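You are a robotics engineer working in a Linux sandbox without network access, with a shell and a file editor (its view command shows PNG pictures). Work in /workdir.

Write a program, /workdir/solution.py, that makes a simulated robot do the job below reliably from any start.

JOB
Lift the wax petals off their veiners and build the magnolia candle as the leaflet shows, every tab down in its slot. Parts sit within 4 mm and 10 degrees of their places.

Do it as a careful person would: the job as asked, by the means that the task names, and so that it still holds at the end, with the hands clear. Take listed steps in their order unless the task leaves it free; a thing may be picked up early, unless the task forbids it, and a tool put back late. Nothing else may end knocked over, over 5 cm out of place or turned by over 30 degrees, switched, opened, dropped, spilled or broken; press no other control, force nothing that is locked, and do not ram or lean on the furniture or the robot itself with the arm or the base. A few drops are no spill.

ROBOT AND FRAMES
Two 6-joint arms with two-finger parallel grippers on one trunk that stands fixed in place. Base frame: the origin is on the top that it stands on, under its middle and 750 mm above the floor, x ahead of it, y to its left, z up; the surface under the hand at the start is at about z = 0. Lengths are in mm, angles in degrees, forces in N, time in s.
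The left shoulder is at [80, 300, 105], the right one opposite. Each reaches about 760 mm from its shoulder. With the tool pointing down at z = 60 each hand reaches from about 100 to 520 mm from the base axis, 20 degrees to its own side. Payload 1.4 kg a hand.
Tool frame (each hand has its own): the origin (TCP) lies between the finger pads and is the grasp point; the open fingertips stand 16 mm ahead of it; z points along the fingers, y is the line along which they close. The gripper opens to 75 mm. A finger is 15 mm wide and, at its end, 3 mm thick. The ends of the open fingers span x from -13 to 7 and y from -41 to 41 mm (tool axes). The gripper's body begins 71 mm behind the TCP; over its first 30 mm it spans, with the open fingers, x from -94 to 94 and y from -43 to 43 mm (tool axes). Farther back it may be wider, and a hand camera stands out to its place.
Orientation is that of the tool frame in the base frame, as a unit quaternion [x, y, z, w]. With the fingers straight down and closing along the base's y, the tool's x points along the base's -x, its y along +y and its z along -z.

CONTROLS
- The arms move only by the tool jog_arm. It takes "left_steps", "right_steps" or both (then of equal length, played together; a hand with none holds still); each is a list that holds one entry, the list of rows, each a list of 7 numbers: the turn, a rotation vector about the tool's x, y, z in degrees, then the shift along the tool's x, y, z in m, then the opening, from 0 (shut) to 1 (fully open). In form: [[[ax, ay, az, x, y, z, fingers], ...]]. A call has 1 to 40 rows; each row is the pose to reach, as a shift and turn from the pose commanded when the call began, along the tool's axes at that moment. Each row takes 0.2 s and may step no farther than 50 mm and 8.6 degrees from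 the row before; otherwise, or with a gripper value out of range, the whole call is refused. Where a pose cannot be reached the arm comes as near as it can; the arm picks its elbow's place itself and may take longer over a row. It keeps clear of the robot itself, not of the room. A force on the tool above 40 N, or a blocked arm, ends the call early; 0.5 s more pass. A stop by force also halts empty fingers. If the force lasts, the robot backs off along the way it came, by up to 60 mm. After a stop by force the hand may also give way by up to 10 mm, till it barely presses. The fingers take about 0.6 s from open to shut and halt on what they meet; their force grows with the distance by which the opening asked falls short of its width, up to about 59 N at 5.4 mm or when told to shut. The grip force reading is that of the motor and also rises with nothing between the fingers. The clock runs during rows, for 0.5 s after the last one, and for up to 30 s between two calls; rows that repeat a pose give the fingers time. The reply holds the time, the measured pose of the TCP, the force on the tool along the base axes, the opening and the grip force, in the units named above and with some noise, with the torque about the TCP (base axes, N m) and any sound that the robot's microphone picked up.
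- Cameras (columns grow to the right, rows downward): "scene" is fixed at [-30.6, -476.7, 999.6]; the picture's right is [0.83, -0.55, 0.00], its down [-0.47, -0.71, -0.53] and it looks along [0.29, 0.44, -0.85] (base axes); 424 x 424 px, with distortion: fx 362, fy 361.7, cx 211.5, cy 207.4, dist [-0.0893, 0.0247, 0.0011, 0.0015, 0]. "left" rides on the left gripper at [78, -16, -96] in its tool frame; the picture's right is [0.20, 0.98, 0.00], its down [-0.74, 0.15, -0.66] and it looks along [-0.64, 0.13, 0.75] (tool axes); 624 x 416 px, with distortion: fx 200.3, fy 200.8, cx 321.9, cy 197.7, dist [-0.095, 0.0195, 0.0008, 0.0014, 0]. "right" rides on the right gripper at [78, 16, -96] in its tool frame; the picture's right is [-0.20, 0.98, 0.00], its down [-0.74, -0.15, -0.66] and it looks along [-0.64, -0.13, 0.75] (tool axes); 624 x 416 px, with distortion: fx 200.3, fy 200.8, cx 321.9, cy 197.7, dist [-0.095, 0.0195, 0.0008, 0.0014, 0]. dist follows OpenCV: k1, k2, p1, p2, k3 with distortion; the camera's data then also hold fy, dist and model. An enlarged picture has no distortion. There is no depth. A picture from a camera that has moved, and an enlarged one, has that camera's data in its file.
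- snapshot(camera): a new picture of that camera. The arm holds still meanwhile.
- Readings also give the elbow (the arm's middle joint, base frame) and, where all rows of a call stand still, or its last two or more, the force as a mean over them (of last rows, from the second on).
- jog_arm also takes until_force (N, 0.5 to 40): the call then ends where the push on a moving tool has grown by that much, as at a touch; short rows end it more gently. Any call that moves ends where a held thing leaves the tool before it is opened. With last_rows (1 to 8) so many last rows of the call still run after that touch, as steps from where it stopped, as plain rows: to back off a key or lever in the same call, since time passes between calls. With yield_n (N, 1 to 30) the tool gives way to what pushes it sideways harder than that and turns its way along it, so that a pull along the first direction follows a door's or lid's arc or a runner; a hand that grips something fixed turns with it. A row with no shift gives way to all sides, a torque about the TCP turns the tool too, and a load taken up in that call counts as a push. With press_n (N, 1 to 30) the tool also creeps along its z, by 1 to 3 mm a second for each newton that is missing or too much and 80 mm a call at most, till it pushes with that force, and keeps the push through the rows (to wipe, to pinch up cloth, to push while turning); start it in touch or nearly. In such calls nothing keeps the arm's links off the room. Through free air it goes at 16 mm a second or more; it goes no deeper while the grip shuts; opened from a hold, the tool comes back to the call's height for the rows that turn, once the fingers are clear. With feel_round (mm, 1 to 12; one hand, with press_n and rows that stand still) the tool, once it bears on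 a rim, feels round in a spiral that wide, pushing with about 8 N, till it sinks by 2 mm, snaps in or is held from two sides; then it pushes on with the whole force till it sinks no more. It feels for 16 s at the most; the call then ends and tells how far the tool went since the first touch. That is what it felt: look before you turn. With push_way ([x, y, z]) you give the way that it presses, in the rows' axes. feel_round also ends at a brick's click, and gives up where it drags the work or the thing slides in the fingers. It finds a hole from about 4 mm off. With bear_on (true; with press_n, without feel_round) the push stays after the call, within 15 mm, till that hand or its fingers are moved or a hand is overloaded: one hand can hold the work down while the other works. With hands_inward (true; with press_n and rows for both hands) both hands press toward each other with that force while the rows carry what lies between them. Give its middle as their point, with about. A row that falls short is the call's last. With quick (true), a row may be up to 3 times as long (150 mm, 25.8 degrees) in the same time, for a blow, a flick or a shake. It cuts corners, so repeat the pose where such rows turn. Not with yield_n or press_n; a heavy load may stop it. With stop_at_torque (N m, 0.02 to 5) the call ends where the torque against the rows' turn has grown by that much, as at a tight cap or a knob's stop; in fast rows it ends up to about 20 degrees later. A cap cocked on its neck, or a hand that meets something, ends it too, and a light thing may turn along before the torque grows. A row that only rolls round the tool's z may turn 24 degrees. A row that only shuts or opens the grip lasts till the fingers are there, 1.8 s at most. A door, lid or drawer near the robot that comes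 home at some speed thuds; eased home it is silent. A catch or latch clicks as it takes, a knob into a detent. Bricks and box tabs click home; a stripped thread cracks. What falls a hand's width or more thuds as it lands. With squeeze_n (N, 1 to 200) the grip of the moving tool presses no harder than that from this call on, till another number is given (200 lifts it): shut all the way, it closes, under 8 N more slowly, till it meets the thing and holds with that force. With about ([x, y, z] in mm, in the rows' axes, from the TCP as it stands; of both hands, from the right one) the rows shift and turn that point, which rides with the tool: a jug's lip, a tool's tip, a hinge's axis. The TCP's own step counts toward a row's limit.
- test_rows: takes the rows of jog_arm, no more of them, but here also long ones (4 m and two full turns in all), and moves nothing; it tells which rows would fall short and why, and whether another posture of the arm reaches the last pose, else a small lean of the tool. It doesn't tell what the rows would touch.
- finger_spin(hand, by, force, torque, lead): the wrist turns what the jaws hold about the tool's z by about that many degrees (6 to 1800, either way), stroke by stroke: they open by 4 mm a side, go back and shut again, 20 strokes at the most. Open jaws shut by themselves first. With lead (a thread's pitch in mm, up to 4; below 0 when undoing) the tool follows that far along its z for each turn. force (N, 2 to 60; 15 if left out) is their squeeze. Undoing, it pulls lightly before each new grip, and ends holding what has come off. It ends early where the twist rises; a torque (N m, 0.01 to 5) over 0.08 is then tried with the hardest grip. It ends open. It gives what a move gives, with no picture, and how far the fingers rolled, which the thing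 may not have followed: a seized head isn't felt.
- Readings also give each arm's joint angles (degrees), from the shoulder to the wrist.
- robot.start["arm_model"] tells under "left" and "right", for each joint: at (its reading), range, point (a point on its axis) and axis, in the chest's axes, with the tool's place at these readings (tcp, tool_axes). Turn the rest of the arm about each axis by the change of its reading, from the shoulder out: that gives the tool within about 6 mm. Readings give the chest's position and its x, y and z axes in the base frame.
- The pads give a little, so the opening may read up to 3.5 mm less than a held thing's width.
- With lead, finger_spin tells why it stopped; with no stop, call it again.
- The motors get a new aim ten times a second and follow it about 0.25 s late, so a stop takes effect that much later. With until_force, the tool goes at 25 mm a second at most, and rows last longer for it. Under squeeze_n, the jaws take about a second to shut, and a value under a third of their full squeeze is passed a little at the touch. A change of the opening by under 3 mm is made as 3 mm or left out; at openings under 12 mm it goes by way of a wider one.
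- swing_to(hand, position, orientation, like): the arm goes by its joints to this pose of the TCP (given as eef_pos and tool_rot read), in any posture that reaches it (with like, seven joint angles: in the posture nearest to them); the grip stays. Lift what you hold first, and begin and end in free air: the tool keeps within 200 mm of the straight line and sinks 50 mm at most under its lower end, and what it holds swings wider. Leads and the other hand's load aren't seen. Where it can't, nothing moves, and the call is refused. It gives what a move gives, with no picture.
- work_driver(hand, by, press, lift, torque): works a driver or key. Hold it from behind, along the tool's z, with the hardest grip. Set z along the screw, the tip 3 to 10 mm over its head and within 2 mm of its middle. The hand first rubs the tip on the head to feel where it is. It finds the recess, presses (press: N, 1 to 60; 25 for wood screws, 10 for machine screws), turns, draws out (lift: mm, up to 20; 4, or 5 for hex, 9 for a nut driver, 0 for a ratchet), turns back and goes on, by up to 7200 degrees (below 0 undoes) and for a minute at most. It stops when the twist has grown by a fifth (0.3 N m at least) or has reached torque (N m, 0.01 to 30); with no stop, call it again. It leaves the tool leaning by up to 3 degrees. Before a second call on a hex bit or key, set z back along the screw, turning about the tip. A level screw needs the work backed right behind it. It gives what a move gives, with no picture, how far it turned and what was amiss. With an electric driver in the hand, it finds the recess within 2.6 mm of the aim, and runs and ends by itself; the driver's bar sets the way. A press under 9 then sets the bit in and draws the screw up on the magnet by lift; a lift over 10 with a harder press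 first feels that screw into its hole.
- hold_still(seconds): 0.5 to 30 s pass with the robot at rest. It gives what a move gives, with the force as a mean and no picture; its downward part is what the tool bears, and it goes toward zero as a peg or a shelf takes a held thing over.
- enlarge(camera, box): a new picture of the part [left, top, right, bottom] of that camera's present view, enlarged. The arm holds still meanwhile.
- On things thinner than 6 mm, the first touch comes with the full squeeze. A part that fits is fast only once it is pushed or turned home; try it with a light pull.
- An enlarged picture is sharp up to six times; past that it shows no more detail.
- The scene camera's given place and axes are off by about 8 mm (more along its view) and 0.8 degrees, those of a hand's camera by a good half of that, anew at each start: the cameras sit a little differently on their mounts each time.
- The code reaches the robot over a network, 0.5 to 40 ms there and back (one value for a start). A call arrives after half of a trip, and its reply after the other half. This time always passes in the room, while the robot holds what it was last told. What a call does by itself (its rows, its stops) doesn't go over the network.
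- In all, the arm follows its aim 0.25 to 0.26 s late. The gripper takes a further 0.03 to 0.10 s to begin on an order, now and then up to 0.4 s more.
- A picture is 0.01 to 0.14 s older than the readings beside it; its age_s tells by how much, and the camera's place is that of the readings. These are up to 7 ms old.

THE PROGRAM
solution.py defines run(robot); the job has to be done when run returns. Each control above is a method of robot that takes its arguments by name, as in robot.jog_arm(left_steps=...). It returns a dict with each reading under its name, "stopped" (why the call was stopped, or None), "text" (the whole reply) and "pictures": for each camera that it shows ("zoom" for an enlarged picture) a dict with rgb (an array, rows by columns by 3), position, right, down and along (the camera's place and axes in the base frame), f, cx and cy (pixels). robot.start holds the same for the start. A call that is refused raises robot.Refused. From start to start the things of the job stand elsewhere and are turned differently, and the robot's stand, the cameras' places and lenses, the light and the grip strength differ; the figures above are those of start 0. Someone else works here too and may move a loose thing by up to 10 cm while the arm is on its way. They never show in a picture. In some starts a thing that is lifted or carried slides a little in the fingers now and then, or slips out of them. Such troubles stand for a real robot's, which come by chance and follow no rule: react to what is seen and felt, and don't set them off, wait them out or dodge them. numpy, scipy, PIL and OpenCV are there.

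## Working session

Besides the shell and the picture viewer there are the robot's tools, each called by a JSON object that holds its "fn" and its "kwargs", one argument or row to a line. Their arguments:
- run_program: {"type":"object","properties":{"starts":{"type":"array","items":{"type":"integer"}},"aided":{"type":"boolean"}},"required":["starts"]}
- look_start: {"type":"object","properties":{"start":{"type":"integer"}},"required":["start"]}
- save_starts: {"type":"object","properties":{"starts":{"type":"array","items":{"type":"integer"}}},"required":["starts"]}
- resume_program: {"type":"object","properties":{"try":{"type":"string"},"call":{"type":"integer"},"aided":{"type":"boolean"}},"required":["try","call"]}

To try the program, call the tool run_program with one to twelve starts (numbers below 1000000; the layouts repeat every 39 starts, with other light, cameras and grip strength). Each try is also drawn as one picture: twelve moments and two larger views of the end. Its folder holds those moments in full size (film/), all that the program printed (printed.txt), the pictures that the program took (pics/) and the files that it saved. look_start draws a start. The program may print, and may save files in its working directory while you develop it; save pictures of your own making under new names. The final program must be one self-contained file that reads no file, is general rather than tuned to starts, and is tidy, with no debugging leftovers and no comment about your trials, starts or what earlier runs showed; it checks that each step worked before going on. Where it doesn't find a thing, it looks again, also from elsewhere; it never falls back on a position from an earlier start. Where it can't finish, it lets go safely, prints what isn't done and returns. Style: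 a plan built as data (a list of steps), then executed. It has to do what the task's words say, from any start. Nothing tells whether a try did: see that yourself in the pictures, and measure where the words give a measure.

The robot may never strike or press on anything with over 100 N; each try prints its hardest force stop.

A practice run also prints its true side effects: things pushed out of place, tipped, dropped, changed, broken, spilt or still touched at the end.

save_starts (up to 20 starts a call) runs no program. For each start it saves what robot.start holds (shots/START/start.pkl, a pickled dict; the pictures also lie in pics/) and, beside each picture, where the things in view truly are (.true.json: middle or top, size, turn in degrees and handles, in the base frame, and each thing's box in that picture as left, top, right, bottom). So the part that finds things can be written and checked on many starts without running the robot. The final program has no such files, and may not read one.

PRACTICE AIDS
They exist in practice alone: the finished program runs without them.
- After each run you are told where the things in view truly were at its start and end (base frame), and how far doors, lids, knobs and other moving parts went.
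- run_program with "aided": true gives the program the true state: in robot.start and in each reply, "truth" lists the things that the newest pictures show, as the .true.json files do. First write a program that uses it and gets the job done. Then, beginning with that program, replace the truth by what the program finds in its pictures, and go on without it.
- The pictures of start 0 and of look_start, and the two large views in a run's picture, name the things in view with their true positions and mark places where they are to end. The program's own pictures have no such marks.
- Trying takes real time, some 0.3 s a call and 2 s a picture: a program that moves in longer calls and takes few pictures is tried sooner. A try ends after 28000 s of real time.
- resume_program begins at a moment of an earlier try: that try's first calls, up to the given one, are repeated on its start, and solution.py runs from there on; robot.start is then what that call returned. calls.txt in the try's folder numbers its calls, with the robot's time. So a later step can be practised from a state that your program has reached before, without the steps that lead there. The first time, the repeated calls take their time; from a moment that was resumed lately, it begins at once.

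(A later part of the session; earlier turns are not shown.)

```bash
cd /workdir && cat parts/e_vision.py parts/f_finding.py
```

```text
# ---------------------------------------------------------------- vision

@dataclass
class Estimate:
    """A pose, the covariance of a twist in its own frame, and the share of its outline that was found."""
    pose: np.ndarray
    cov: np.ndarray
    score: float = 0.0

    def loosened(self, degrees, mm, about=(0, 0, 0)):
        """The same, less sure by turns and shifts along the base axes about a point of the body."""
        carry = adjoint(pose(self.pose[:3, :3].T, about))
        return Estimate(self.pose, self.cov + carry @ spread(degrees, mm) @ carry.T, self.score)


def guess(T, degrees, mm, about=(0, 0, 0)):
    return Estimate(T, np.zeros((6, 6))).loosened(degrees, mm, about)


def sample(image, uv, interpolation=cv2.INTER_LINEAR):
    flat = uv.reshape(-1, 2).astype(np.float32)
    padded = np.resize(flat, (len(flat) // 1000 + 1, 1000, 2))
    values = cv2.remap(image, padded, None, interpolation)
    return values.reshape((-1,) + image.shape[2:])[:len(flat)].reshape(uv.shape[:-1] + image.shape[2:])


class Picture:
    """A picture from a hand's camera; it is placed by that arm's present calibration."""

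    def __init__(self, arm, data):
        self.arm, self.q, self.width, self.rgb = arm, arm.q, arm.width, data.get("rgb")
        self.focal = np.array([data["f"], data.get("fy", data["f"])])
        self.centre = np.array([data["cx"], data["cy"]])
        self.distortion = np.array(data.get("dist", np.zeros(5)), float)
        self.size = np.array(self.rgb.shape[1::-1])

    @property
    def camera(self):
        return self.arm.tool(self.q) @ self.arm.mount

    def pixels(self, local):
        """Where points in the camera's frame show in the picture."""
        flat = local[..., :2] / np.maximum(local[..., 2:], 1.0)
        if self.distortion.any():
            r2 = np.minimum((flat ** 2).sum(-1, keepdims=True), 6)
            flat = flat * (1 + self.distortion[0] * r2 + self.distortion[1] * r2 ** 2)
        return flat * self.focal + self.centre

    def project(self, points):
        return self.pixels(apply(inv(self.camera), points))

    def inside(self, uv, border=0):
        return ((uv >= border) & (uv <= self.size - 1 - border)).all(-1)

    def lookup(self, image, points):
        return sample(image, self.project(points), cv2.INTER_NEAREST)

    def at_height(self, uv, height):
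        """The points at a given height that show at these pixels."""
        flat = ((np.reshape(uv, (-1, 1, 2)) - self.centre) / self.focal)
        flat = cv2.undistortPoints(flat, np.eye(3), self.distortion)[:, 0]
        camera = self.camera
        rays = np.c_[flat, np.ones(len(flat))] @ camera[:3, :3].T
        return camera[:3, 3] + rays * (height - camera[2, 3]) / np.minimum(rays[:, 2:], -1e-3)

    def hand(self):
        return finger_mesh(self.width), self.arm.tool(self.q)

    def depths(self, bodies, behind=None):
        """Distance to the nearest of the (mesh, pose) pairs at each pixel."""
        image, corners, view = np.full(self.size[::-1], 1e4, np.float32), [np.zeros((0, 3, 3))], inv(self.camera)
        for mesh, T in bodies:
            corners.append(apply(view @ T, mesh.vertices)[mesh.faces[mesh.facing(inv(view @ T)[:3, 3])]])
        corners = np.concatenate(corners)
        uv = self.pixels(corners)
        shown = (corners[..., 2].min(1) > 10) & (uv.max(1) > 0).all(1) & (uv.min(1) < self.size).all(1)
        depth, uv = corners[shown, :, 2].mean(1), np.round(uv[shown] * 16).astype(np.int32)
        for k in np.argsort(-depth):
            cv2.fillConvexPoly(image, uv[k], float(depth[k]), cv2.LINE_8, 4)
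        return image if behind is None else np.minimum(image, behind)


def find_edges(picture, uv, normals, tints, reach):
    """Offset in pixels along each normal to the best edge within reach, and that edge's contrast."""
    step = max(0.5, reach / 14)
    offsets = step * np.arange(-int(reach / step) - 4, int(reach / step) + 5)
    line = uv[:, None] + offsets[:, None] * normals[:, None]
    aside = (normals[:, None, ::-1] * [1, -1]) * max(1.0, step)
    colours = sum(sample(picture.rgb, line + k * aside) * picture.arm.balance for k in (-1, 0, 1)) / 3
    light = colours.mean(2)
    profile = (colours * tints[:, None]).sum(2) / (0.6 * light + 0.4 * light.mean(1, keepdims=True) + 20)
    fall = -gaussian_filter1d(profile, max(0.8 / step, 0.8), axis=1, order=1) * max(2 / step, 2)
    k = (fall * np.exp(-0.35 * (offsets / reach) ** 2))[:, 3:-3].argmax(1) + 3
    before, peak, after = (fall[np.arange(len(k)), k + i] for i in (-1, 0, 1))
    between = np.clip(0.5 * (before - after) / np.minimum(before - 2 * peak + after, -1e-9), -1, 1)
    return offsets[k] + step * between, peak * (peak >= np.maximum(before, after))


def visible_outline(picture, body, T, cover):
    """The outline of a body (meshes with poses) at pose T, without what it hides itself or cover hides."""
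    view = inv(picture.camera) @ T
    parts = []
    for mesh, P in body:
        points, ways, tints = mesh.outline(inv(view @ P)[:3, 3])
        parts.append((apply(P, points), ways @ P[:3, :3].T, tints, np.full(len(points), mesh is BASE)))
    points, ways, tints, engraved = map(np.concatenate, zip(*parts))
    uv, normals, depth = outline_in_picture(picture, view, points, ways)
    own = picture.depths([(mesh, T @ P) for mesh, P in body if mesh is not BASE])
    beyond = sample(own, uv + 2.5 * normals, cv2.INTER_NEAREST)
    outer = np.where(engraved, beyond > depth, beyond > depth + (15 if len(body) > 1 else 100))
    seen = picture.inside(uv, 4) & (sample(cover, uv, cv2.INTER_NEAREST) > depth - 2)
    return points[outer & seen], ways[outer & seen], tints[outer & seen], outer.sum()


def outline_in_picture(picture, view, points, ways):
    local = apply(view, points)
    uv = picture.pixels(local)
    way = unit(picture.pixels(local + 0.1 * ways @ view[:3, :3].T) - uv)
    return uv, way[:, ::-1] * [-1, 1], local[:, 2]


def cover_of(picture, others=()):
    """Depths of the fingers and of other bodies, a little widened."""
    return cv2.erode(picture.depths([picture.hand(), *others]), np.ones((11, 11), np.uint8))


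def cover_for(kind, picture, others):
    """The same, taking in parts of its own kind behind a part, against which its outline doesn't show."""
    alike = picture.depths([(mesh, T) for mesh, T in others if mesh in (kind.mesh, kind.crown)])
    return np.where(alike < 1000, 0, cover_of(picture, others))


def track(picture, body, prior, cover, reaches=(4, 2.5, 1.5, 0.8, 0.6)):
    """Fits a body's outline to the edges in an enlarged picture, searching within each reach (mm) in turn."""
    T, prior_weight = prior.pose, np.linalg.inv(prior.cov)
    for turn, reach in enumerate(reaches):
        if turn % 2 == 0:
            points, ways, tints, whole = visible_outline(picture, body, T, cover)
            if len(points) < 12:
                return Estimate(prior.pose, prior.cov)
        view = inv(picture.camera) @ T
        uv, normals, depth = outline_in_picture(picture, view, points, ways)
        scale = picture.focal[0] / depth
        offsets, contrast = find_edges(picture, uv, normals, tints, max(reach * np.median(scale), 2))
        gradient = np.c_[normals, -(normals * (uv - picture.centre)).sum(1) / picture.focal[0]] @ view[:3, :3]
        J, gaps, step = np.c_[np.cross(points, gradient), gradient], offsets / scale, np.zeros(6)
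        trust, noise = np.clip(contrast / 0.04 - 0.5, 0, 1), max(reach / 4, body[0][0].roughness, 0.4 / np.median(scale))
        for _ in range(5):
            agreement = trust / (1 + ((gaps - J @ step) / noise) ** 2)
            weighted = J.T * agreement / (3 * noise) ** 2
            information = weighted @ J + prior_weight
            step = np.linalg.solve(information, weighted @ gaps + prior_weight @ to_twist(inv(T) @ prior.pose))
        T = T @ from_twist(step)
    found = trust * np.exp(-0.5 * ((gaps - J @ step) / (2 * noise)) ** 2)
    return Estimate(T, np.linalg.inv(information), found.sum() / max(len(points), 0.4 * whole))


# ---------------------------------------------------------------- finding things

TABLE_COLOUR = np.array([0.85, 1, 0.85], np.float32)
BASE_BODY = [(BASE, np.eye(4))]
BASE_MIDDLE = np.array([0, 0, 30.0])


def white_balance(picture):
    """Gains that give the green table its usual colour in this camera."""
    colours = picture.rgb.reshape(-1, 3) + np.float32(1)
    ratios = colours / colours[:, 1:2]
    green = (abs(ratios[:, 0] * ratios[:, 2] - 0.7) < 0.15) & (colours[:, 1] > 50)      # in warm light as in cold
    return TABLE_COLOUR / np.median(ratios[green], 0) if green.mean() > 0.03 else picture.arm.balance


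def chroma(picture, blur=0.7):
    """Log ratios of red and blue to green, zero on the table, and the brightness of green."""
    colours = cv2.GaussianBlur(picture.rgb * picture.arm.balance, (0, 0), blur)
    red, green, blue = np.moveaxis(np.log(colours / TABLE_COLOUR + 2), -1, 0)
    least_red = np.where(picture.rgb[..., 0] > 250, np.float32(0.25), -9)       # red saturates first, on white wax
    return np.maximum(red - green, least_red), blue - green, colours[..., 1]


def pixels_per_mm(picture, point):
    return picture.focal[0] / max(apply(inv(picture.camera), point)[2], 20)


def wide_view(arm):
    picture = Picture(arm, arm.robot.snapshot(camera=arm.name)["pictures"][arm.name])
    arm.balance = white_balance(picture)
    return picture


def close_view(arm, points, border):
    """An enlarged picture of these points and of border mm round them."""
    lens, points = Picture(arm, arm.lens), np.reshape(points, (-1, 3))
    uv = np.clip(lens.project(points), 0, lens.size)
    half = np.ptp(uv, axis=0) / 2 + border * pixels_per_mm(lens, points.mean(0))
    half = np.clip((half / lens.size).max(), 0.085, 0.5) * lens.size
    corner = np.clip((uv.min(0) + uv.max(0)) / 2 - half, 0, lens.size - 2 * half)
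    reply = arm.robot.enlarge(camera=arm.name, box=[int(v) for v in np.r_[corner, corner + 2 * half]])
    return Picture(arm, reply["pictures"]["zoom"])


def bare_table(picture):
    """Pixels that surely show the table; crumbs of wax on it don't count."""
    red, blue, green = chroma(picture, 1.2)
    bare = cv2.medianBlur(np.uint8((np.hypot(red, blue) < 0.1) & (green > 25) & (cover_of(picture) > 1000)), 5)
    crumb, doubt = (cv2.getStructuringElement(cv2.MORPH_ELLIPSE, (2 * round(mm * picture.focal[0]) + 1,) * 2)
                    for mm in (3.5 / picture.camera[2, 3], 0.007))
    return cv2.erode(cv2.morphologyEx(bare, cv2.MORPH_CLOSE, crumb), doubt)


def match(picture, image, poses, probes, reach, step):
    """Slides each pose over the table to where its probes, (pixels, weights), score best in the image."""
    steps = np.arange(-reach, reach + 0.1, step)
    shifts, middle = grid(steps, steps, [0]), poses[:, :3, 3].mean(0)
    slide = (picture.project(middle + shifts) - picture.project(middle))[:, None]
    image = cv2.GaussianBlur(image.astype(np.float32), (0, 0), 0.6 * step * pixels_per_mm(picture, middle))
    scores = np.array([sample(image, uv + slide) @ weights for uv, weights in probes])
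    return pose(at=shifts[scores.argmax(1)]) @ poses, scores.max(1)


def lime_spots(picture):
    """Places on the table where a patch of the base's colour and size shows, the likeliest first."""
    red, blue, green = chroma(picture)
    lime = cv2.morphologyEx(np.uint8((blue < -0.13) & (red < 0.12) & (green > 35)), cv2.MORPH_CLOSE, np.ones((5, 5)))
    spots = []
    for contour in cv2.findContours(lime, cv2.RETR_EXTERNAL, cv2.CHAIN_APPROX_NONE)[0]:
        if len(contour) > 30:
            rim = picture.at_height(cv2.convexHull(contour), 25)
            (x, y), radius = cv2.minEnclosingCircle(np.float32(rim[:, :2]))
            area = cv2.contourArea(np.float32(rim[:, :2]))
            if 30 < radius < 62 and area > 1800 and 100 < x < 650 and abs(y) < 550:
                spots.append((abs(radius - 43) / 10 - area / (np.pi * radius ** 2) * 3, x, y))
    return [np.array([x, y, BASE_MIDDLE[2]]) for _, x, y in sorted(spots)]


def find_base(picture, spot):
    """The base's pose, as an arm that may not be calibrated yet sees it near the given spot."""
    ring = lambda radius, height, first: rot("z", np.arange(first, 360, 72))[:, :, 0] * radius + height * UP
    dark = np.concatenate([ring(32, 27, 36), ring(18, 35, 0), ring(0, 35, 0), ring(52, 14, 0), ring(52, 14, 36)])
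    bright = np.concatenate([ring(32, 28, 0), ring(32, 28, 14), ring(32, 28, 58), ring(20, 36, 36), ring(11, 36, 0)])
    lime = (picture.rgb * picture.arm.balance) @ np.float32([0, 1, -1])
    lime = np.clip(lime / np.percentile(lime, 98), 0.3, 0.8)
    yaw, nearer = grid(np.arange(-36, 36, 6), np.arange(-0.12, 0.13, 0.06)).T
    poses = pose(rot("z", yaw), spot - BASE_MIDDLE + nearer[:, None] * (picture.camera[:3, 3] - spot))
    weights = np.r_[-np.ones(len(dark)), np.ones(len(bright))]
    probes = [(uv, weights) for uv in picture.project(apply(poses, np.r_[dark, bright]))]
    poses, scores = match(picture, lime, poses, probes, 40, 2.5)
    cover = cover_of(picture)
    fits = [track(picture, BASE_BODY, guess(poses[k], 5, 15, BASE_MIDDLE), cover, (3, 2.5, 2, 1.5, 1, 0.6, 0.6))
            for k in np.argsort(-scores)[:3]]
    return max(fits, key=lambda fit: fit.score)


def find_fingers(picture):
    """Where the fingers really are in a picture of them."""
    body, cover = [(finger_mesh(picture.width, FINGER[:7]), np.eye(4))], picture.depths([])
    return track(picture, body, guess(picture.arm.tool(picture.q), 0.5, 3), cover, (5, 4, 3, 2, 1.2, 0.6, 0.6))


class Sighting:
    """A fit of the base or of the fingers, kept as the camera saw it."""

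    def __init__(self, picture, fit, of_base):
        self.picture, self.seen, self.of_base = picture, inv(picture.camera) @ fit.pose, of_base
        cov = fit.loosened(0.25, 0.8).cov if of_base else fit.loosened(0.5, 0.1).cov
        self.whitening = np.linalg.cholesky(np.linalg.inv(cov)).T

    def error(self, base):
        picture = self.picture
        error = inv(picture.camera @ self.seen) @ (base if self.of_base else picture.arm.tool(picture.q))
        fifths = np.round(heading(error) / 72)
        error = self.whitening @ to_twist(error @ pose(rot("z", -72 * fifths)))
        return error / (1 + error @ error / 40) ** 0.25


def calibrate(arms, sightings, base):
    """Fits the joints' offsets and the cameras' mounts to the sightings; returns the base's pose."""
    sizes = np.tile(np.r_[np.full(6, 2.0), np.radians([0.5] * 3), 3, 3, 8], len(arms))

    def placed(x):
        for arm, values in zip(arms, (x[3:] * sizes).reshape(-1, 12)):
            arm.offsets, arm.mount_error = values[:6], values[6:]
        return pose(rot("z", x[2]), [x[0], x[1], 0])

    def residuals(x):
        T = placed(x)
        return np.concatenate([x[3:]] + [sighting.error(T) for sighting in sightings])

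    present = np.concatenate([np.r_[arm.offsets, arm.mount_error] for arm in arms]) / sizes
    return placed(least_squares(residuals, np.r_[base[:2, 3], heading(base), present], ftol=1e-4, max_nfev=25).x)


def colour_masks(picture):
    """Pixels of each kind's colour. A white petal may blush at its root and fade to cream at its tip."""
    red, blue, green = chroma(picture)
    lit = green > 55
    pink = lit & (red > 0.41) & (blue > 0.17)
    return {WHITE: (green > 85) & (red + blue > 0.36) & (blue > 0.07) & ~pink, PINK: pink,
            HEART: lit & (red > 0.22) & (blue < -0.42)}


def likeness(picture, kind):
    """How well each pixel suits the kind, from 0 to 1."""
    red, blue, green = chroma(picture)
    if kind is HEART:
        return np.clip((red - blue - 0.55) / 0.3, 0, 1)
    if kind is PINK:
        return np.clip((red + blue - 0.3) / 0.3, 0, 1)
    pale = np.clip((red - 0.05) / 0.1, 0, 1) * np.clip((blue + 0.08) / 0.06, 0, 1) * np.clip((green - 65) / 30, 0, 1)
    rosy, bright = (red + blue - 0.33) / 0.04, (green / np.median(green) - 1.55) / 0.35
    return pale * (0.6 + 0.4 * np.clip(np.maximum(rosy, bright), 0, 1))


def colour_spots(picture):
    """(kind, place on the table) of every patch that may be a part."""
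    spots = []
    for kind, mask in colour_masks(picture).items():
        room = cv2.distanceTransform(cv2.morphologyEx(np.uint8(mask), cv2.MORPH_CLOSE, np.ones((3, 3))), cv2.DIST_L2, 3)
        for _ in range(25):
            _, radius, _, uv = cv2.minMaxLoc(room)
            if radius < 1.9:
                break
            place = picture.at_height(uv, kind.usual_height)[0]
            scale = pixels_per_mm(picture, place)
            cv2.circle(room, uv, int(max(radius * 1.5, 30 * scale)), 0, -1)
            if 4 < radius / scale < 45 and -60 < place[0] < 720 and abs(place[1]) < 800:
                spots.append((kind, place))
    return spots


def resting(kind, R, middle):
    """Poses with the given orientations that touch the table, their middles over the given place."""
    at = middle - R @ kind.middle
    at[..., 2] = -(kind.mesh.vertices @ R[..., 2, :, None]).min((-1, -2))
    return pose(R, at)


def come_to_rest(kind, T):
    """The pose into which a part at T falls once nothing props it."""
    R = (rot("z", np.arange(0, 360, 3))[:, None] @ rot("y", kind.rest_tilts)).reshape(-1, 3, 3)
    return resting(kind, R[(R * T[:3, :3]).sum((1, 2)).argmax()], apply(T, kind.middle))


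def refit(kind, start, pictures, covers, reaches):
    """Carries an estimate through the pictures in turn, allowing for the arm's error between them."""
    scores = []
    for picture, cover in zip(pictures, covers):
        prior = start.loosened(0.4, 1.2, kind.middle) if scores else start
        start = track(picture, kind.whole, prior, cover, reaches)
        scores.append(start.score)
    return Estimate(start.pose, start.cov, np.mean(scores))


def rough_poses(kind, attitudes, place, picture, floor):
    """Poses near a place in these attitudes, one for every turn, and how well each suits the picture's colours."""
    eye = picture.camera[:3, 3]
    R = np.concatenate([rot("z", np.arange(0, 360, 15 if tilt or kind is not HEART else 360)) @ rot("x", roll)
                        @ rot("y", tilt) for tilt, roll in attitudes])
    poses, probes = raised(resting(kind, R, place), floor), []
    poses[:, :2, 3] += np.outer((apply(poses, kind.middle)[:, 2] - place[2]) / (eye[2] - place[2]), eye[:2] - place[:2])
    for T in poses:
        points, ways, _ = kind.mesh.outline(apply(inv(T), eye))
        uv, normals, depth = outline_in_picture(picture, inv(picture.camera) @ T, points[::3], ways[::3])
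        normals *= 2.2 * picture.focal[0] / depth[:, None]
        probes.append((np.r_[uv - normals, uv + normals], np.repeat([1, -0.8], len(uv)) / (len(uv) + 20)))
    return match(picture, likeness(picture, kind), poses, probes, 27, 3)


def find_part(kind, place, pictures, others, floor):
    """The pose of a part that lies near a place, about floor mm over the table, as the last picture shows it."""
    covers, colour = [cover_of(picture, others) for picture in pictures], likeness(pictures[-1], kind)
    usual, overturned = ([(tilt, 0) for tilt in tilts] for tilts in (kind.rest_tilts[:1], kind.rest_tilts[1:]))
    best = Estimate(np.eye(4), np.eye(6))
    # Attitudes, how far off they may be in degrees and mm, how many to try, and the fit that makes them needless.
    for attitudes, degrees, mm, tries, enough in ((usual, 1.5, 2.5, 3, 1), (overturned, 4, 3, 3, 1),
                                                  (kind.other_attitudes, 12, 6, 12, 0.8)):
        if best.score > enough:
            break
        poses, scores = rough_poses(kind, attitudes, place, pictures[0], floor)
        to_beat = best.score + 0.02 * (attitudes is not usual)
        for _ in range(tries):
            T = poses[scores.argmax()]
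            start = guess(T, [degrees + floor / 3] * 2 + [12], [8, 8, mm + floor / 3], kind.middle)
            fit = refit(kind, start, pictures, covers, (5, 4, 3, 2, 1.2, 0.7, 0.7))
            fit.score *= np.clip(pictures[-1].lookup(colour, apply(fit.pose, kind.inner)).mean() / 0.5, 0, 1)
            best = fit if fit.score > max(best.score, to_beat) else best
            scores[np.trace(poses[:, :3, :3] @ T[:3, :3].T, axis1=1, axis2=2) > 2.75] = -9
            if best.score > 0.8 or scores.max() < 0:
                break
    return best
```

```bash
cd /workdir && cat parts/g_planning.py
```

```text
# ---------------------------------------------------------------- grasps and moves

FINGER_TIP = FINGER[0, 0]
SLOT_DEPTH = 11.7
HOVER = 28.0
SLOTS = {WHITE: OUTER_SLOTS, HEART: [CENTRE_HOLE], PINK: INNER_SLOTS}     # in the order of building
SPINS = {WHITE: np.eye(4)[None], PINK: np.eye(4)[None], HEART: pose(rot("z", np.arange(0, 360, 20)))}
PROPS = {WHITE: [(0, 0), (42, 0), (50, 0), (58, 0), (0, -32), (0, 32)],     # let go with this much more tilt, or roll,
         PINK: [(0, 0), (34, 0), (42, 0), (50, 0), (58, 0)], HEART: [(0, 0)]}       # it still falls back to rest
TIP_AIR = 0.8       # left between the fingertips and the table
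LINE_OF_SIGHT = np.linspace([18, 0, -10], [74, 0, -90], 7)      # from near the fingertips to the hand's camera
WITHDRAWN = pose(at=-50 * UP)


def seat_of(kind, slot):
    """The pose, on the base, of a part whose tab is down in that slot."""
    return SLOTS[kind][slot] @ pose(at=-kind.foot - SLOT_DEPTH * UP)


def standing(kind, slot):
    """The same once it is let go and leans on the slot's outer wall."""
    lean = kind.seated_lean
    return SLOTS[kind][slot] @ pose(rot("y", lean), [-0.09 * lean, 0, -SLOT_DEPTH]) @ pose(at=-kind.foot)


@dataclass(eq=False)
class Grasp:
    pose: np.ndarray    # the tool in the part's frame
    width: float        # of the part between the pads
    opening: float      # on the way in
    give: float         # how much higher it may be taken to spare the table
    cost: float
    for_slots: bool = True
    endwise: bool = False       # the fingers come and go along their length, not from above
    tab_axis: int = None        # of the part, if the fingers close along it on the tab

    def turned(self, spin):
        return replace(self, pose=spin @ self.pose)

    def as_held(self):
        """The grasp once the fingers are shut: they turn a tab square to their pads."""
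        if self.tab_axis is None:
            return self
        normal, closing = np.eye(3)[self.tab_axis], self.pose[:3, 1]
        R = Rotation.from_rotvec(np.cross(closing, normal) * np.sign(closing @ normal)).as_matrix() @ self.pose[:3, :3]
        return replace(self, pose=pose(R, apply(self.pose, FINGER_TIP * UP) * (1 - normal) - FINGER_TIP * R[:, 2]))

    def way_out(self, tool):
        """The direction from which the open fingers come to this pose without brushing what lies between them."""
        if self.endwise:
            return -tool[:3, 2]
        return unit(UP - tool[:3, 1] * tool[2, 1])


PUSHING = Grasp(np.eye(4), 0, 14, 5, 3.0, False, endwise=True)      # from behind
DRAGGING = Grasp(np.eye(4), 0, 2, 5, 7.0, False, endwise=True)      # by the fingertips in a petal's hollow


def tool_at(point, R, depth):
    return pose(R, point - R @ [0.5, 0, FINGER_TIP - depth])


def rim_grasps(kind, along, depths, leans, **sizes):
    """Across the blade by its two rims, with the camera over the tab or over the tip, where it sees one of its faces."""
    rim = kind.body[:, 8:10].mean(1)
    point = np.array([np.interp(along, BLADE_RINGS, rim[:, 0]), 0, np.interp(along, BLADE_RINGS, rim[:, 2])])
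    face, grasps = unit(np.cross(rim[-1] - rim[0], [0, 1, 0])), []
    for lean, spin in itertools.product(leans, (0, 180)):
        T = tool_at(point, rot("y", -lean) @ DOWN @ rot("z", spin), np.interp(lean, (-24, 16), depths))
        sight = abs(angle_between(apply(T, [78, 0, -96]) - kind.middle, face) - 90)
        if sight > 15:
            grasps.append(Grasp(T, cost=abs(lean) / 200 + max(24 - sight, 0) / 14, **sizes))
    return grasps


def tab_grasps(kind, height):
    """By the tab, to draw a petal whose rims are hemmed in out into the open."""
    R = rot("y", kind.rest_tilts[0])
    point = height * UP
    depth = R[2] @ point - (kind.mesh.vertices @ R[2]).min() - TIP_AIR
    grasps = []
    for (lean, spin), roll in itertools.product([(0, 180), (-15, 180), (-30, 180), (-28, 0)], (-20, 0, 20)):
        level = rot("y", lean) @ DOWN @ rot("z", spin)
        corner = [6.7 if spin else -5.0, 0, FINGER_TIP]
        at = [depth * np.tan(np.radians(-lean - (0 if spin else 40))).clip(max=0), 0, -depth] - level @ corner
        at[2] += max(0, -depth - apply(pose(level, at), [-corner[0], 0, FINGER_TIP])[2])
        T = pose(R.T @ rot("x", roll), point) @ pose(level, at)
        grasps.append(Grasp(T, 10, 19, 5 if spin else 2, 1.5 + abs(roll) / 40, False, tab_axis=1))
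    return grasps


def pinches(kind):
    """By the raised rim of a petal that leans on something."""
    blade = (kind.body[:, :9] + kind.body[:, :8:-1]) / 2
    ring, grasps = np.searchsorted(BLADE_RINGS, 0.5), []
    for rim, next_in in ((0, 1), (8, 7)):
        inward = unit(blade[ring, next_in] - blade[ring, rim])
        normal = unit(np.cross(inward, blade[ring + 2, next_in] - blade[ring - 2, next_in]))
        R = np.c_[np.cross(normal, inward), normal, inward]
        grasps += [Grasp(tool_at(blade[ring, rim], R @ rot("y", lean) @ rot("z", spin), 6), 3, 14, 1, 2, False, True)
                   for lean in (-36, -12, 12, 36) for spin in (0, 180)]
    return grasps


def overturned_grasps(kind):
    """By the tab that sticks up from an overturned petal: by its edges to shift it, by its faces to turn it over."""
    steepest = kind.rest_tilts[-1]
    R = rot("y", -steepest)
    stances = [(-42, 0), (-20, 0), (-20, 180), (5, 0), (5, 180), (28, 180)]
    edges = [Grasp(tool_at(-6.5 * UP, R @ rot("x", roll) @ rot("y", lean) @ DOWN @ rot("z", spin), 3),
                   10, 22, 3, 0.3 + abs(roll) / 25, False, tab_axis=1)
             for (lean, spin), roll in itertools.product(stances, (-20, 0, 20))]
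    faces = [Grasp(tool_at(-3.5 * UP, rot("y", steepest - tilt) @ rot("z", spin), 0),
                   3.6, 14, 5, 0.3, False, endwise=True, tab_axis=0)
             for tilt in kind.rest_tilts[1:] for spin in (-90, 90)]
    return edges + faces


GRASPS = {
    WHITE: rim_grasps(WHITE, 0.61, (7, 7), range(-8, 50, 8), width=54.5, opening=66, give=3.5)
    + tab_grasps(WHITE, -2.5) + pinches(WHITE) + overturned_grasps(WHITE),
    PINK: rim_grasps(PINK, 0.75, (8, 4), range(-38, 66, 6), width=38, opening=48, give=1.5)
    + tab_grasps(PINK, 0) + overturned_grasps(PINK),
    HEART: [Grasp(tool_at(17 * UP, rot("y", lean) @ DOWN, max(9 - abs(lean) / 15, 5)), 21, 38, 4, abs(lean) / 40)
            for lean in [*range(-60, 61, 15), -120, -90, 90, 120]]}


def hand_distance(points, width):
    """Least distance from the hand to points in the tool frame; below zero if one is inside it."""
    x, y, z = np.moveaxis(points, -1, 0)
    back, front, inner, outer = (np.interp(-z, -FINGER[:, 0], column) for column in FINGER[:, 1:].T)
    y = abs(y) - width / 2
    finger = np.stack([np.maximum(0.76 * (back - x), x - front), np.maximum(inner - y, y - outer), z - FINGER_TIP], -1)
    palm = np.stack([abs(x) - 100, y - 30, z + 66], -1)
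    return np.minimum(*(norm(np.maximum(d, 0)) + np.minimum(d.max(-1), 0) for d in (finger, palm))).min(-1)


def slot_clearances(kind, grip, width):
    """The hand's distance at a slot from the earlier layers, then from a part in each next slot round."""
    layers = list(SLOTS)[:list(SLOTS).index(kind)]
    below = [apply(standing(k, s), k.skin) for k in layers for s in range(len(SLOTS[k]))]
    groups = [np.concatenate([BASE.vertices] + below)]
    groups += [apply(standing(kind, s), kind.skin) for s in range(1, len(SLOTS[kind]))]
    view = inv(seat_of(kind, 0) @ grip)
    return np.array([hand_distance(apply(view, points), width) for points in groups])


@functools.cache
def clearances_of(kind):
    return np.array([slot_clearances(kind, grasp.pose, grasp.width + 5) - 99 * (not grasp.for_slots)
                     for grasp in GRASPS[kind]])


def crowding(clearances, slot, taken):
    """Cost of working at a slot while those in the set taken are filled."""
    count = clearances.shape[-1]
    least = clearances[..., [0] + [(s - slot) % count for s in taken if s != slot]].min(-1)
    return np.where(least > 0.5, np.exp(-(least.clip(0.5) - 2) / 1.5), np.inf)


def surface(kind, T):
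    return apply(T, np.r_[kind.skin, kind.tab.reshape(-1, 3), kind.tab.mean(1)])


def stamp(heights, kind, T):
    points = surface(kind, T)
    np.maximum.at(heights, cells(points), np.maximum(points[:, 2], 1))
    return heights


def room_under(kind, T):
    """How high anything under a part can reach: nothing is there if it lies flat on the table."""
    points, heights = surface(kind, T), np.full(CELLS, TALL, np.float32)
    flat = points[:, 2].min() < 6 and min(angle_between(T[2, :3], R[2]) for R in rot("y", kind.rest_tilts)) < 5
    np.minimum.at(heights, cells(points), 0 if flat or kind is HEART else np.maximum(points[:, 2] - 4, 0))
    return -widened(-heights, 4)


def above_table(T, grasp, floor=0.0):
    """How far the tool must be raised for its open fingertips to clear the table."""
    return np.maximum(floor + TIP_AIR - apply(T, finger_points(grasp.opening)[:16])[..., 2].min(-1), 0)


def posture_cost(obstacles, tools, opening, rise, on_table):
    """Cost of holding the tool at each pose and rise mm over it; infinite where it can't be done."""
    arm = obstacles.arm
    q = arm.solve(tools)
    free = np.minimum(margin(q), margin(arm.solve(raised(tools, rise))))
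    cost, can = np.full(free.shape, np.inf), free > 1.5
    reach = norm(tools[can][:, :2, 3] - [60, 300 * arm.side])
    total = np.exp(-(free[can] - 2) / 4) + np.maximum(reach - 430, 0) / 200
    fingers, palm = obstacles.hand_room(q[can], opening, obstacles.heights, obstacles.medium)
    total += 0.4 * np.maximum(8 - palm, 0) + np.select([palm < -4, palm < 3], [np.inf, 3])
    body = body_room(arm.side, q[can], opening)
    total += np.where(body < -3, np.inf, np.maximum(20 - body, 0) ** 2 / 100)
    if on_table:
        points, sight = apply(tools[can], finger_points(opening)), apply(tools[can], LINE_OF_SIGHT)
        near = [obstacles.above(heights, points) for heights in (obstacles.tight, obstacles.medium)]
        total += sum(weight * np.clip(-air, 0, 15) for weight, air in zip((0.6, 0.12, 0.03), [fingers] + near))
        total += np.where(fingers < -9, np.inf, 1.5 * (obstacles.above(obstacles.heights, sight) < 0))
    cost[can] = total
    return cost


def table_cost(obstacles, kind, poses, grasp):
    """Cost of a grasp on a part at each pose, and the turn about its own axis that gives it."""
    tools = poses[:, None] @ SPINS[kind] @ grasp.pose
    lift = above_table(tools, grasp, np.minimum(apply(poses, kind.mesh.vertices)[..., 2].min(-1), 3)[:, None])
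    cost = posture_cost(obstacles, raised(tools, lift), grasp.opening, 25, True)
    if grasp.endwise:
        cost += posture_cost(obstacles, tools @ WITHDRAWN, grasp.opening, 25, False)
    cost += np.where(lift > grasp.give, np.inf, 0.5 * (lift / grasp.give) ** 2)
    return cost.min(1), cost.argmin(1)


def pushes(obstacles, kind, T, grasp):
    """Ways to make the SHOVES with a part at T: which of them each makes, its cost, the tool's start and its stroke."""
    points = apply(T, np.r_[kind.skin[::5], kind.tab.mean(1)])
    middle = np.r_[apply(T, kind.middle)[:2], max(points[:, 2].min(), 0)]
    rootward = unit((T[:3, 3] - middle) * [1, 1, 0])
    own = Obstacles(obstacles.arm, stamp(obstacles.heights.copy(), kind, T))
    shoves = np.nonzero((unit(SHOVES) @ rootward > 0.8) | (grasp is PUSHING))[0]
    gaps, yaws = (13, 22) if grasp is PUSHING else (4, 10, 16), range(0, 360, 30)
    which, gap, lean, yaw = grid(shoves, gaps, range(13), yaws).T
    shifts = SHOVES[which.astype(int)]
    ways = unit(shifts)
    if grasp is PUSHING:
        along, across = (axis @ (middle - points).T for axis in (ways, np.cross(UP, ways)))
        tips = middle - ways * (np.where(abs(across) < 11, along, 0).max(1) + gap)[:, None] + 4 * UP
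        strokes, cost = shifts + ways * (gap - 6)[:, None], gap / 100
    else:
        tips, strokes = middle + rootward * gap[:, None], shifts
        tips[:, 2] = widened(stamp(np.zeros(CELLS, np.float32), kind, T), 4)[cells(tips)] + 4
        cost = angle_between(ways, rootward) / 10
    slant = np.ceil(lean / 6)
    R = rot("z", 60 * lean + 30 * slant) @ rot("y", 20 * slant) @ DOWN @ rot("z", yaw)
    starts = pose(R, tips - R @ [0, 0, FINGER_TIP])
    cost += posture_cost(own, starts, grasp.opening, 25, True) + grasp.cost + slant * 0.2
    cost[margin(own.arm.solve(starts @ pose(at=-HOVER * UP))) < 1.5] = np.inf
    for share in (0.5, 1):
        cost += posture_cost(obstacles, pose(at=share * strokes) @ starts, grasp.opening, 25, True) / 2
        overlap = (obstacles.tight[cells(points + share * shifts[:, None])] > 1).mean(1)
        cost += np.where(overlap < 0.2 + (obstacles.tight[cells(points)] > 1).mean(), 12 * overlap, np.inf)
    best = cost.reshape(-1, len(yaws)).argmin(1) + np.arange(0, len(cost), len(yaws))
    best = best[cost[best] < np.inf]
    return zip(which[best].astype(int), cost[best], starts[best], strokes[best])


def release_cost(obstacles, kind, rests, grasp):
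    """Cost of leaving a held part on each resting place, and the pose in which to let it go."""
    level = rot("y", kind.rest_tilts[0])
    props = [level.T @ rot("x", roll) @ rot("y", tilt) @ level for tilt, roll in PROPS[kind]]
    poses = np.array([resting(kind, rests[:, :3, :3] @ prop, apply(rests, kind.middle)) for prop in props])
    costs, spins = map(np.array, zip(*(table_cost(obstacles, kind, T, grasp) for T in poses)))
    costs += norm(PROPS[kind])[:, None] / 25
    best = costs.argmin(0), np.arange(len(rests))
    return costs[best], poses[best] @ SPINS[kind][spins[best]]


def slot_cost(obstacles, kind, base, grasp):
    """Cost of a grasp at each slot, apart from crowding, and the turn that gives it."""
    seats = base @ np.array([seat_of(kind, s) for s in range(len(SLOTS[kind]))])
    cost = posture_cost(obstacles, seats[:, None] @ SPINS[kind] @ grasp.pose, grasp.width + 5, 32, False)
    return cost.min(1), cost.argmin(1)


class Planner:
    """Finds the cheapest chain of moves that fills a kind's slots. A part that can't go straight to a slot
    is set down on the table, or stood in another slot, and taken anew. A move costs 1 and more for its risks."""

    def __init__(self, kind, base, rests, table_maps, flower_maps):
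        self.kind, self.base, self.rests = kind, base, rests
        self.table_maps, self.flower_maps = table_maps, flower_maps
        self.grasps, self.slots = GRASPS[kind], range(len(SLOTS[kind]))
        self.at_rest = np.array([[table_cost(m, kind, rests, g)[0] for g in self.grasps] for m in table_maps.values()])
        self.to_rest = np.array([[release_cost(m, kind, rests, g.as_held())[0] for g in self.grasps]
                                 for m in table_maps.values()])
        self.at_slot = np.array([[slot_cost(m, kind, base, g)[0] for g in self.grasps] for m in flower_maps.values()])
        self.taking = 1 + np.array([grasp.cost for grasp in self.grasps])
        self.sets = [frozenset(c) for n in range(len(self.slots), -1, -1) for c in itertools.combinations(self.slots, n)]
        self.work = {taken: np.stack([self.at_slot[..., s] + crowding(clearances_of(kind), s, taken)
                                      for s in self.slots], -1) for taken in self.sets}
        self.to_finish = {taken: 0.0 if len(taken) == len(self.slots) else 200.0 for taken in self.sets}
        for taken in self.sets[1:] * 4:
            self.to_finish[taken] = min(self.to_finish[taken], self.adding(taken), self.restanding(taken)[0])

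    def delivery(self, work, taken):
        """Cost of seating the held part in each slot and finishing from there."""
        return work + [np.inf if s in taken else self.to_finish[taken | {s}] for s in self.slots]

    def adding(self, taken):
        return (self.at_rest.min(-1) + self.taking + self.delivery(self.work[taken], taken).min(-1)).min()

    def restanding(self, taken):
        """(cost, slot, costs by arm and grasp) of the best move of a seated part to another slot."""
        options = [(np.inf, None, None)]
        for slot in taken:
            work = self.work[taken - {slot}]
            onward = np.delete(self.delivery(work, taken - {slot}), slot, -1).min(-1, initial=np.inf)
            costs = work[..., slot] + self.taking + onward + 1
            options.append((costs.min(), slot, costs))
        return min(options, key=lambda option: option[0])

    def values(self, taken):
        """Cost to finish with a part in each arm and grasp, and with a part on each resting place."""
        in_hand = self.delivery(self.work[taken], taken).min(-1)
        for _ in range(4):
            resting_value = (self.at_rest + (self.taking + in_hand)[..., None]).min((0, 1))
            in_hand = np.minimum(in_hand, (self.to_rest + resting_value).min(-1))
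        return in_hand, resting_value

    def destinations(self, arm, grasp, taken, missed):
        """(slot or None, pose) where a part held with this grasp could go, the best first."""
        kind = self.kind
        to_slots, spins = slot_cost(self.flower_maps[arm], kind, self.base, grasp)
        clearances = slot_clearances(kind, grasp.pose, grasp.width + 5) - 99 * (not grasp.for_slots)
        to_slots = self.delivery(to_slots + [crowding(clearances, s, taken) for s in self.slots], taken)
        to_rests, releases = release_cost(self.table_maps[arm], kind, self.rests, grasp)
        poses = np.r_[[self.base @ seat_of(kind, s) @ SPINS[kind][spins[s]] for s in self.slots], releases]
        costs = np.r_[to_slots, to_rests + np.minimum(self.values(taken)[1], 400)]
        costs += sum(norm(apply(poses, kind.middle) - place) < 12 for place in missed) ** 2
        return [(int(k) if k in self.slots else None, poses[k]) for k in np.argsort(costs)[:25] if costs[k] < np.inf]
```

```bash
cd /workdir && cat parts/h_workshop.py
```

```text
# ---------------------------------------------------------------- knowing the workplace

FOLDED = np.array([0, -25, 100, 84, 0, 0.0])
GOOD_FIT = {WHITE: 0.58, PINK: 0.58, HEART: 0.45}
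FINGER_SIGHTINGS = {1: 30, 3: 55, 5: FULL_OPENING}     # the opening to show after so many sightings of the base
BASE_TIERS = ((64, 14), (42, 28), (26, 36))


@dataclass(eq=False)
class Part:
    kind: Kind
    estimate: Estimate          # in the robot's frame while loose, in the flower base's once in a slot
    slot: int = None
    inspected: bool = False

    @property
    def middle(self):
        return apply(self.estimate.pose, self.kind.middle)


class Workplace:
    """What is known of the table, and the ways to learn more. One arm works while the other is folded away."""

    def __init__(self, robot):
        self.arms = [Arm(robot, name) for name in SIDES]
        self.arm, self.room, self.base = self.arms[0], Room(), None
        self.parts, self.sightings, self.overviews, self.blanks = [], [], [], []
        self.searches = self.inspections = 0
        self.parking = {arm: FOLDED for arm in self.arms}
        self.held = self.grip = None        # the part in hand, and its pose in the tool frame

    def loose(self, kind=None):
        return [part for part in self.parts if part.slot is None and kind in (None, part.kind)]

    def seated(self, kind=None):
        return [part for part in self.parts if part.slot is not None and kind in (None, part.kind)]

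    def missing(self, kind):
        return len(SLOTS[kind]) - sum(part.kind is kind for part in self.parts)

    def placed(self, part):
        return part.estimate.pose if part.slot is None else self.base @ part.estimate.pose

    def bodies(self, but=None):
        return [(part.kind.mesh, self.placed(part)) for part in self.parts if part is not but]

    def in_hand(self):
        return [(self.held.kind.mesh, self.arm.tool() @ self.grip.pose)] if self.held else []

    def load(self):
        return apply(self.grip.pose, self.held.kind.mesh.vertices[::3]) if self.held else None

    def obstacles(self, arm, without=(), finished=False):
        """The map for one arm, leaving out some parts, or with the flower as it will be once it is finished."""
        heights = self.room.heights()
        for kind in SLOTS if finished else ():
            for slot in range(len(SLOTS[kind])):
                stamp(heights, kind, self.base @ standing(kind, slot))
        for radius, height in BASE_TIERS if self.base is not None else ():
            tier = disc(self.base[:3, 3], radius)
            heights[tier] = np.maximum(heights[tier], height)
        for part in self.parts:
            if part not in without:
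                stamp(heights, part.kind, self.placed(part))
        other, = (a for a in self.arms if a is not arm)
        elbow, wrist, tool = chain(other.side, self.parking[other])
        for point, radius in ((elbow, 75), (wrist, 75), (tool[:3, 3], 70)):
            heights[disc(point, radius)] = TALL
        return Obstacles(arm, heights)

    def edge_away(self):
        """If the robot has stopped the arm for being too close to its own body, takes the hand aside."""
        arm = self.arm
        if not arm.too_close:
            return
        obstacles, load = self.obstacles(arm), self.load()
        q = arm.solve(pose(at=SHOVES + 12 * UP) @ arm.tool())
        q = q[margin(q) > 2]
        appeal = body_room(arm.side, q, arm.width) + 3 * obstacles.in_transit(q, arm.width, load, True).clip(-30, 5)
        for stop in q[np.argsort(-appeal)]:
            if arm.can_follow([stop] + obstacles.lifted(stop, 90, load)):
                return arm.follow([stop], pace=7)

    def travel(self, q):
        arm = self.arm
        self.edge_away()
        route = self.obstacles(arm).route(q, max(arm.opening, arm.width), self.load()) if margin(q) > 0 else None
        if route is None:
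            raise Setback(f"there is no free way for the {arm.name} arm")
        arm.follow(route)

    def reachable(self, arm, tools, opening):
        """Whether there is a free way to the first of these tool poses, and the robot would go on through the rest."""
        q = arm.solve(np.array(tools))
        route = self.obstacles(arm).route(q[0], opening, self.load()) if margin(q).min() > 0 else None
        if route is None or body_room(arm.side, q, opening).min() > 30:
            return route is not None
        self.use(arm)
        if not self.held and arm.opening != opening:
            arm.set_fingers(opening)
        return arm.can_follow(route + list(q[1:]))

    def park(self):
        """Folds the working arm, as far to its own side as there is room."""
        arm, obstacles = self.arm, self.obstacles(self.arm)
        postures = FOLDED + np.outer([0, 20, 40], [arm.side, 0, 0, 0, 0, 0])
        free = np.minimum.accumulate(obstacles.in_transit(postures, FULL_OPENING)) > 30
        self.parking[arm] = postures[max(free.sum() - 1, 0)]
        if abs(arm.q - self.parking[arm]).max() > 3:
            self.travel(self.parking[arm])

    def use(self, arm):
        if arm is not self.arm:
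            self.park()
            self.arm = arm
            arm.synchronise()       # a stop of the other arm changes this one's commanded pose too

    def fold_arms(self):
        for arm in self.arms:
            arm.synchronise()
            wide_view(arm)
            arm.follow(self.obstacles(arm).lifted(arm.q, 70) + [FOLDED])

    def view(self, target, distances, aside=(0, 0), arms=None):
        """Brings a hand's camera over the target, or that far aside of it, as nearly as can be."""
        options = []
        for arm in [self.arm] if self.held else arms or self.arms:
            q, eyes = self.obstacles(arm).viewpoints(target, distances, FULL_OPENING, self.load())
            cost = angle_between(eyes - target, np.r_[aside, distances[0]]) / 4 + abs(q - arm.q).max(1) / 100
            cost += 1.5 * (arm is not self.arm) + np.maximum(abs(q[:, 0]) - 60, 0) / 20
            options += [(cost[k], arm, q[k]) for k in np.argsort(cost)[:3]]
        for _, arm, q in sorted(options, key=lambda option: option[0]):
            try:
                self.use(arm)
                arm.opening = 0 if self.held else FULL_OPENING
                return self.travel(q)
            except Setback:
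                continue
        raise Setback("no camera can be brought over that place")

    def sight_base(self, expected):
        """Looks for the base from here, first where it is expected; says whether it was seen."""
        arm = self.arm
        for spots in (lambda: expected, lambda: lime_spots(wide_view(arm))[:3]):
            for spot in spots():
                picture = close_view(arm, spot, 80)
                fit = find_base(picture, spot)
                if fit.score > 0.58 and angle_between(fit.pose[:3, 2], UP) < 14 and abs(fit.pose[2, 3]) < 50:
                    self.sightings.append(Sighting(picture, fit, True))
                    self.base = calibrate(self.arms, self.sightings, fit.pose if self.base is None else self.base)
                    return True
        return False

    def locate_base(self):
        for x, y in itertools.product((320, 230, 400), (80, -80, 240, -240)):
            self.view(np.array([x, y, 0.0]), (330, 400), arms=[self.arms[y < 0]])
            if self.sight_base([]):
                return self.arms.sort(key=lambda arm: -arm.side * self.base[1, 3])
        raise Setback("the flower base is nowhere to be seen")

    def calibrate_arm(self, which):
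        """Shows the base to one arm's camera from postures as unlike as can be, and the fingers too."""
        arm, middle = self.arms[which], apply(self.base, BASE_MIDDLE)
        self.use(arm)
        q, eyes = self.obstacles(arm).viewpoints(middle, (170, 230, 300, 400), FULL_OPENING)
        usable = (angle_between(eyes - middle, UP) < 50) & (abs(q[:, 0]) < 88)
        q, appeal = q[usable], -norm(eyes - middle)[usable] / 6
        novelty, seen = -norm(q[:, 3:] - [60, 0, 0]), 0
        for attempt in range(14):
            posture = q[(novelty + appeal).argmax()]
            unlike = norm((q - posture) * [2, 1.5, 1.5, 1.5, 1, 0.4])
            novelty = np.minimum(novelty, unlike) if attempt else unlike
            try:
                self.travel(posture)
            except Setback:
                continue
            if self.sight_base([apply(self.base, BASE_MIDDLE)]):
                seen += 1
                if seen in FINGER_SIGHTINGS:
                    self.sight_fingers(FINGER_SIGHTINGS[seen])
            if seen == 8:
                break
        if seen < 4:
            raise Setback(f"the {arm.name} arm has seen too little of the flower base")
        self.room = Room()
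        for picture in self.overviews:
            self.room.carve(picture, bare_table(picture))

    def sight_fingers(self, opening):
        arm = self.arm
        arm.set_fingers(opening)
        picture = close_view(arm, apply(arm.tool(), [0, 0, -5]), 50)
        fit = find_fingers(picture)
        if fit.score > 0.5:
            self.sightings.append(Sighting(picture, fit, False))
            self.base = calibrate(self.arms, self.sightings, self.base)
        self.overviews.append(wide_view(arm))
        arm.opening = FULL_OPENING

    def survey(self, which):
        """Maps one arm's half of the table, working outward from the base."""
        arm, (x, y) = self.arms[which], self.base[:2, 3]
        self.room.seen[disc((x, y), 72)] = 0
        for row, across in enumerate(a for a in np.arange(-400, 401, 160) * arm.side if (y + a) * arm.side > -50):
            for along in (-140, 120)[::(-1) ** row]:
                self.scan(np.array([x + along, y + across, 0]), arms=[arm])

    def search(self, kind):
        """Looks the table over again, from other places each time, until no part of this kind is missing."""
        self.blanks, self.searches = [], self.searches + 1
        aside = rot("z", 137 * self.searches)[:2, 0] * 70
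        targets = list(self.base[:3, 3] + grid([-150, 0, 130], np.arange(-480, 481, 160), [0]))
        while targets and self.missing(kind):
            here = self.arm.tool()[:3, 3]
            self.scan(targets.pop(int(norm(np.array(targets) - here).argmin())), aside)

    def scan(self, target, aside=(0, 0), arms=None):
        """Maps what shows round a target, and looks closely at each patch of colour that isn't accounted for."""
        try:
            self.view(target, (280, 340), aside, arms)
        except Setback:
            return
        picture = wide_view(self.arm)
        self.room.carve(picture, bare_table(picture))
        eye, spots = picture.camera[:3, 3], colour_spots(picture)
        for kind, place in sorted(spots, key=lambda spot: list(SLOTS).index(spot[0])):
            kinds = [k for k in {kind, WHITE if kind is PINK else kind} if self.missing(k)]
            alike = [(kind.mesh, self.placed(part)) for part in self.parts if part.kind is kind]
            known = picture.lookup(cover_of(picture, alike), place) < 1000
            tried = sum(norm(blank - place) < 25 for blank in self.blanks)
            on_table = (self.room.seen[disc(place, 60)] == 0).mean() > 0.15
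            if kinds and on_table and not known and tried < 2 and angle_between(eye - place, UP) < 42:
                if not self.identify(kinds, place):
                    self.blanks.append(place)

    def fits_near(self, kind, place, pictures, others):
        """The best fit of a part on the table there and, close to the flower, of one that has fallen on it."""
        floors = (0, 18, 36) if norm(place[:2] - self.base[:2, 3]) < 100 else (0,)
        return [find_part(kind, place, pictures, others, floor) for floor in floors]

    def identify(self, kinds, place):
        picture = close_view(self.arm, place, 60)
        self.room.carve(picture, bare_table(picture))
        fits = [Part(kind, fit) for kind in kinds for fit in self.fits_near(kind, place, [picture], self.bodies())]
        part = max(fits, key=lambda part: part.estimate.score)
        apart = all(norm(apply(self.placed(p), p.kind.middle) - part.middle) > 16 for p in self.parts)
        if part.estimate.score > GOOD_FIT[part.kind] and part.middle[2] < 75 and apart:
            self.parts.append(part)
            self.room.seen = np.minimum(self.room.seen, room_under(part.kind, part.estimate.pose))
            return True
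        return False

    def measure(self, part, degrees, mm, least):
        """Fits a loose part anew from here, allowing for that much error. Where it was, it may be partly hidden."""
        kind, prior = part.kind, part.estimate.loosened(degrees, mm, part.kind.middle)
        picture = close_view(self.arm, apply(prior.pose, kind.mesh.vertices), 14)
        fit = track(picture, kind.whole, prior, cover_of(picture, self.bodies(part)), search_steps(mm))
        as_expected = norm(apply(fit.pose, kind.middle) - part.middle) < 2 + mm
        if fit.score < (least if as_expected else GOOD_FIT[kind] - 0.1):
            raise Setback(f"the {kind.name} isn't where it was")
        part.estimate = fit

    def inspect(self, part, twice):
        """Looks down on a loose part, for its pose and the room round it; forgets it if it isn't there."""
        kind, place, others, pictures = part.kind, part.middle, self.bodies(part), []
        for aside in ((0, 0), rot("z", 137 * self.inspections)[:2, 0] * 110):
            self.view(place, (170, 220, 290), aside)
            pictures.insert(0, close_view(self.arm, place, 75))
            self.room.carve(pictures[0], bare_table(pictures[0]))
            covers = [cover_of(picture, others) for picture in pictures]
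            fits = [refit(kind, part.estimate.loosened(3, 3, kind.middle), pictures, covers, search_steps(3)),
                    *self.fits_near(kind, place, pictures, others)]
            part.estimate = max(fits, key=lambda fit: fit.score)
            if part.estimate.score < 0.3 or part.estimate.score > GOOD_FIT[kind] + 0.1 and not twice:
                break
        self.inspections += 1
        if part.estimate.score < GOOD_FIT[kind] - 0.08:
            self.parts.remove(part)
            return self.scan(place)
        self.room.seen = np.minimum(self.room.seen, room_under(kind, part.estimate.pose))
        part.inspected = True


def search_steps(mm):
    """Reaches for tracking something that may be about that far from where it is expected."""
    return (6, 5, 4, 2.5, 1.5, 0.8, 0.6, 0.6) if mm > 2 else (3, 2.5, 1.5, 0.8, 0.6, 0.6)
```

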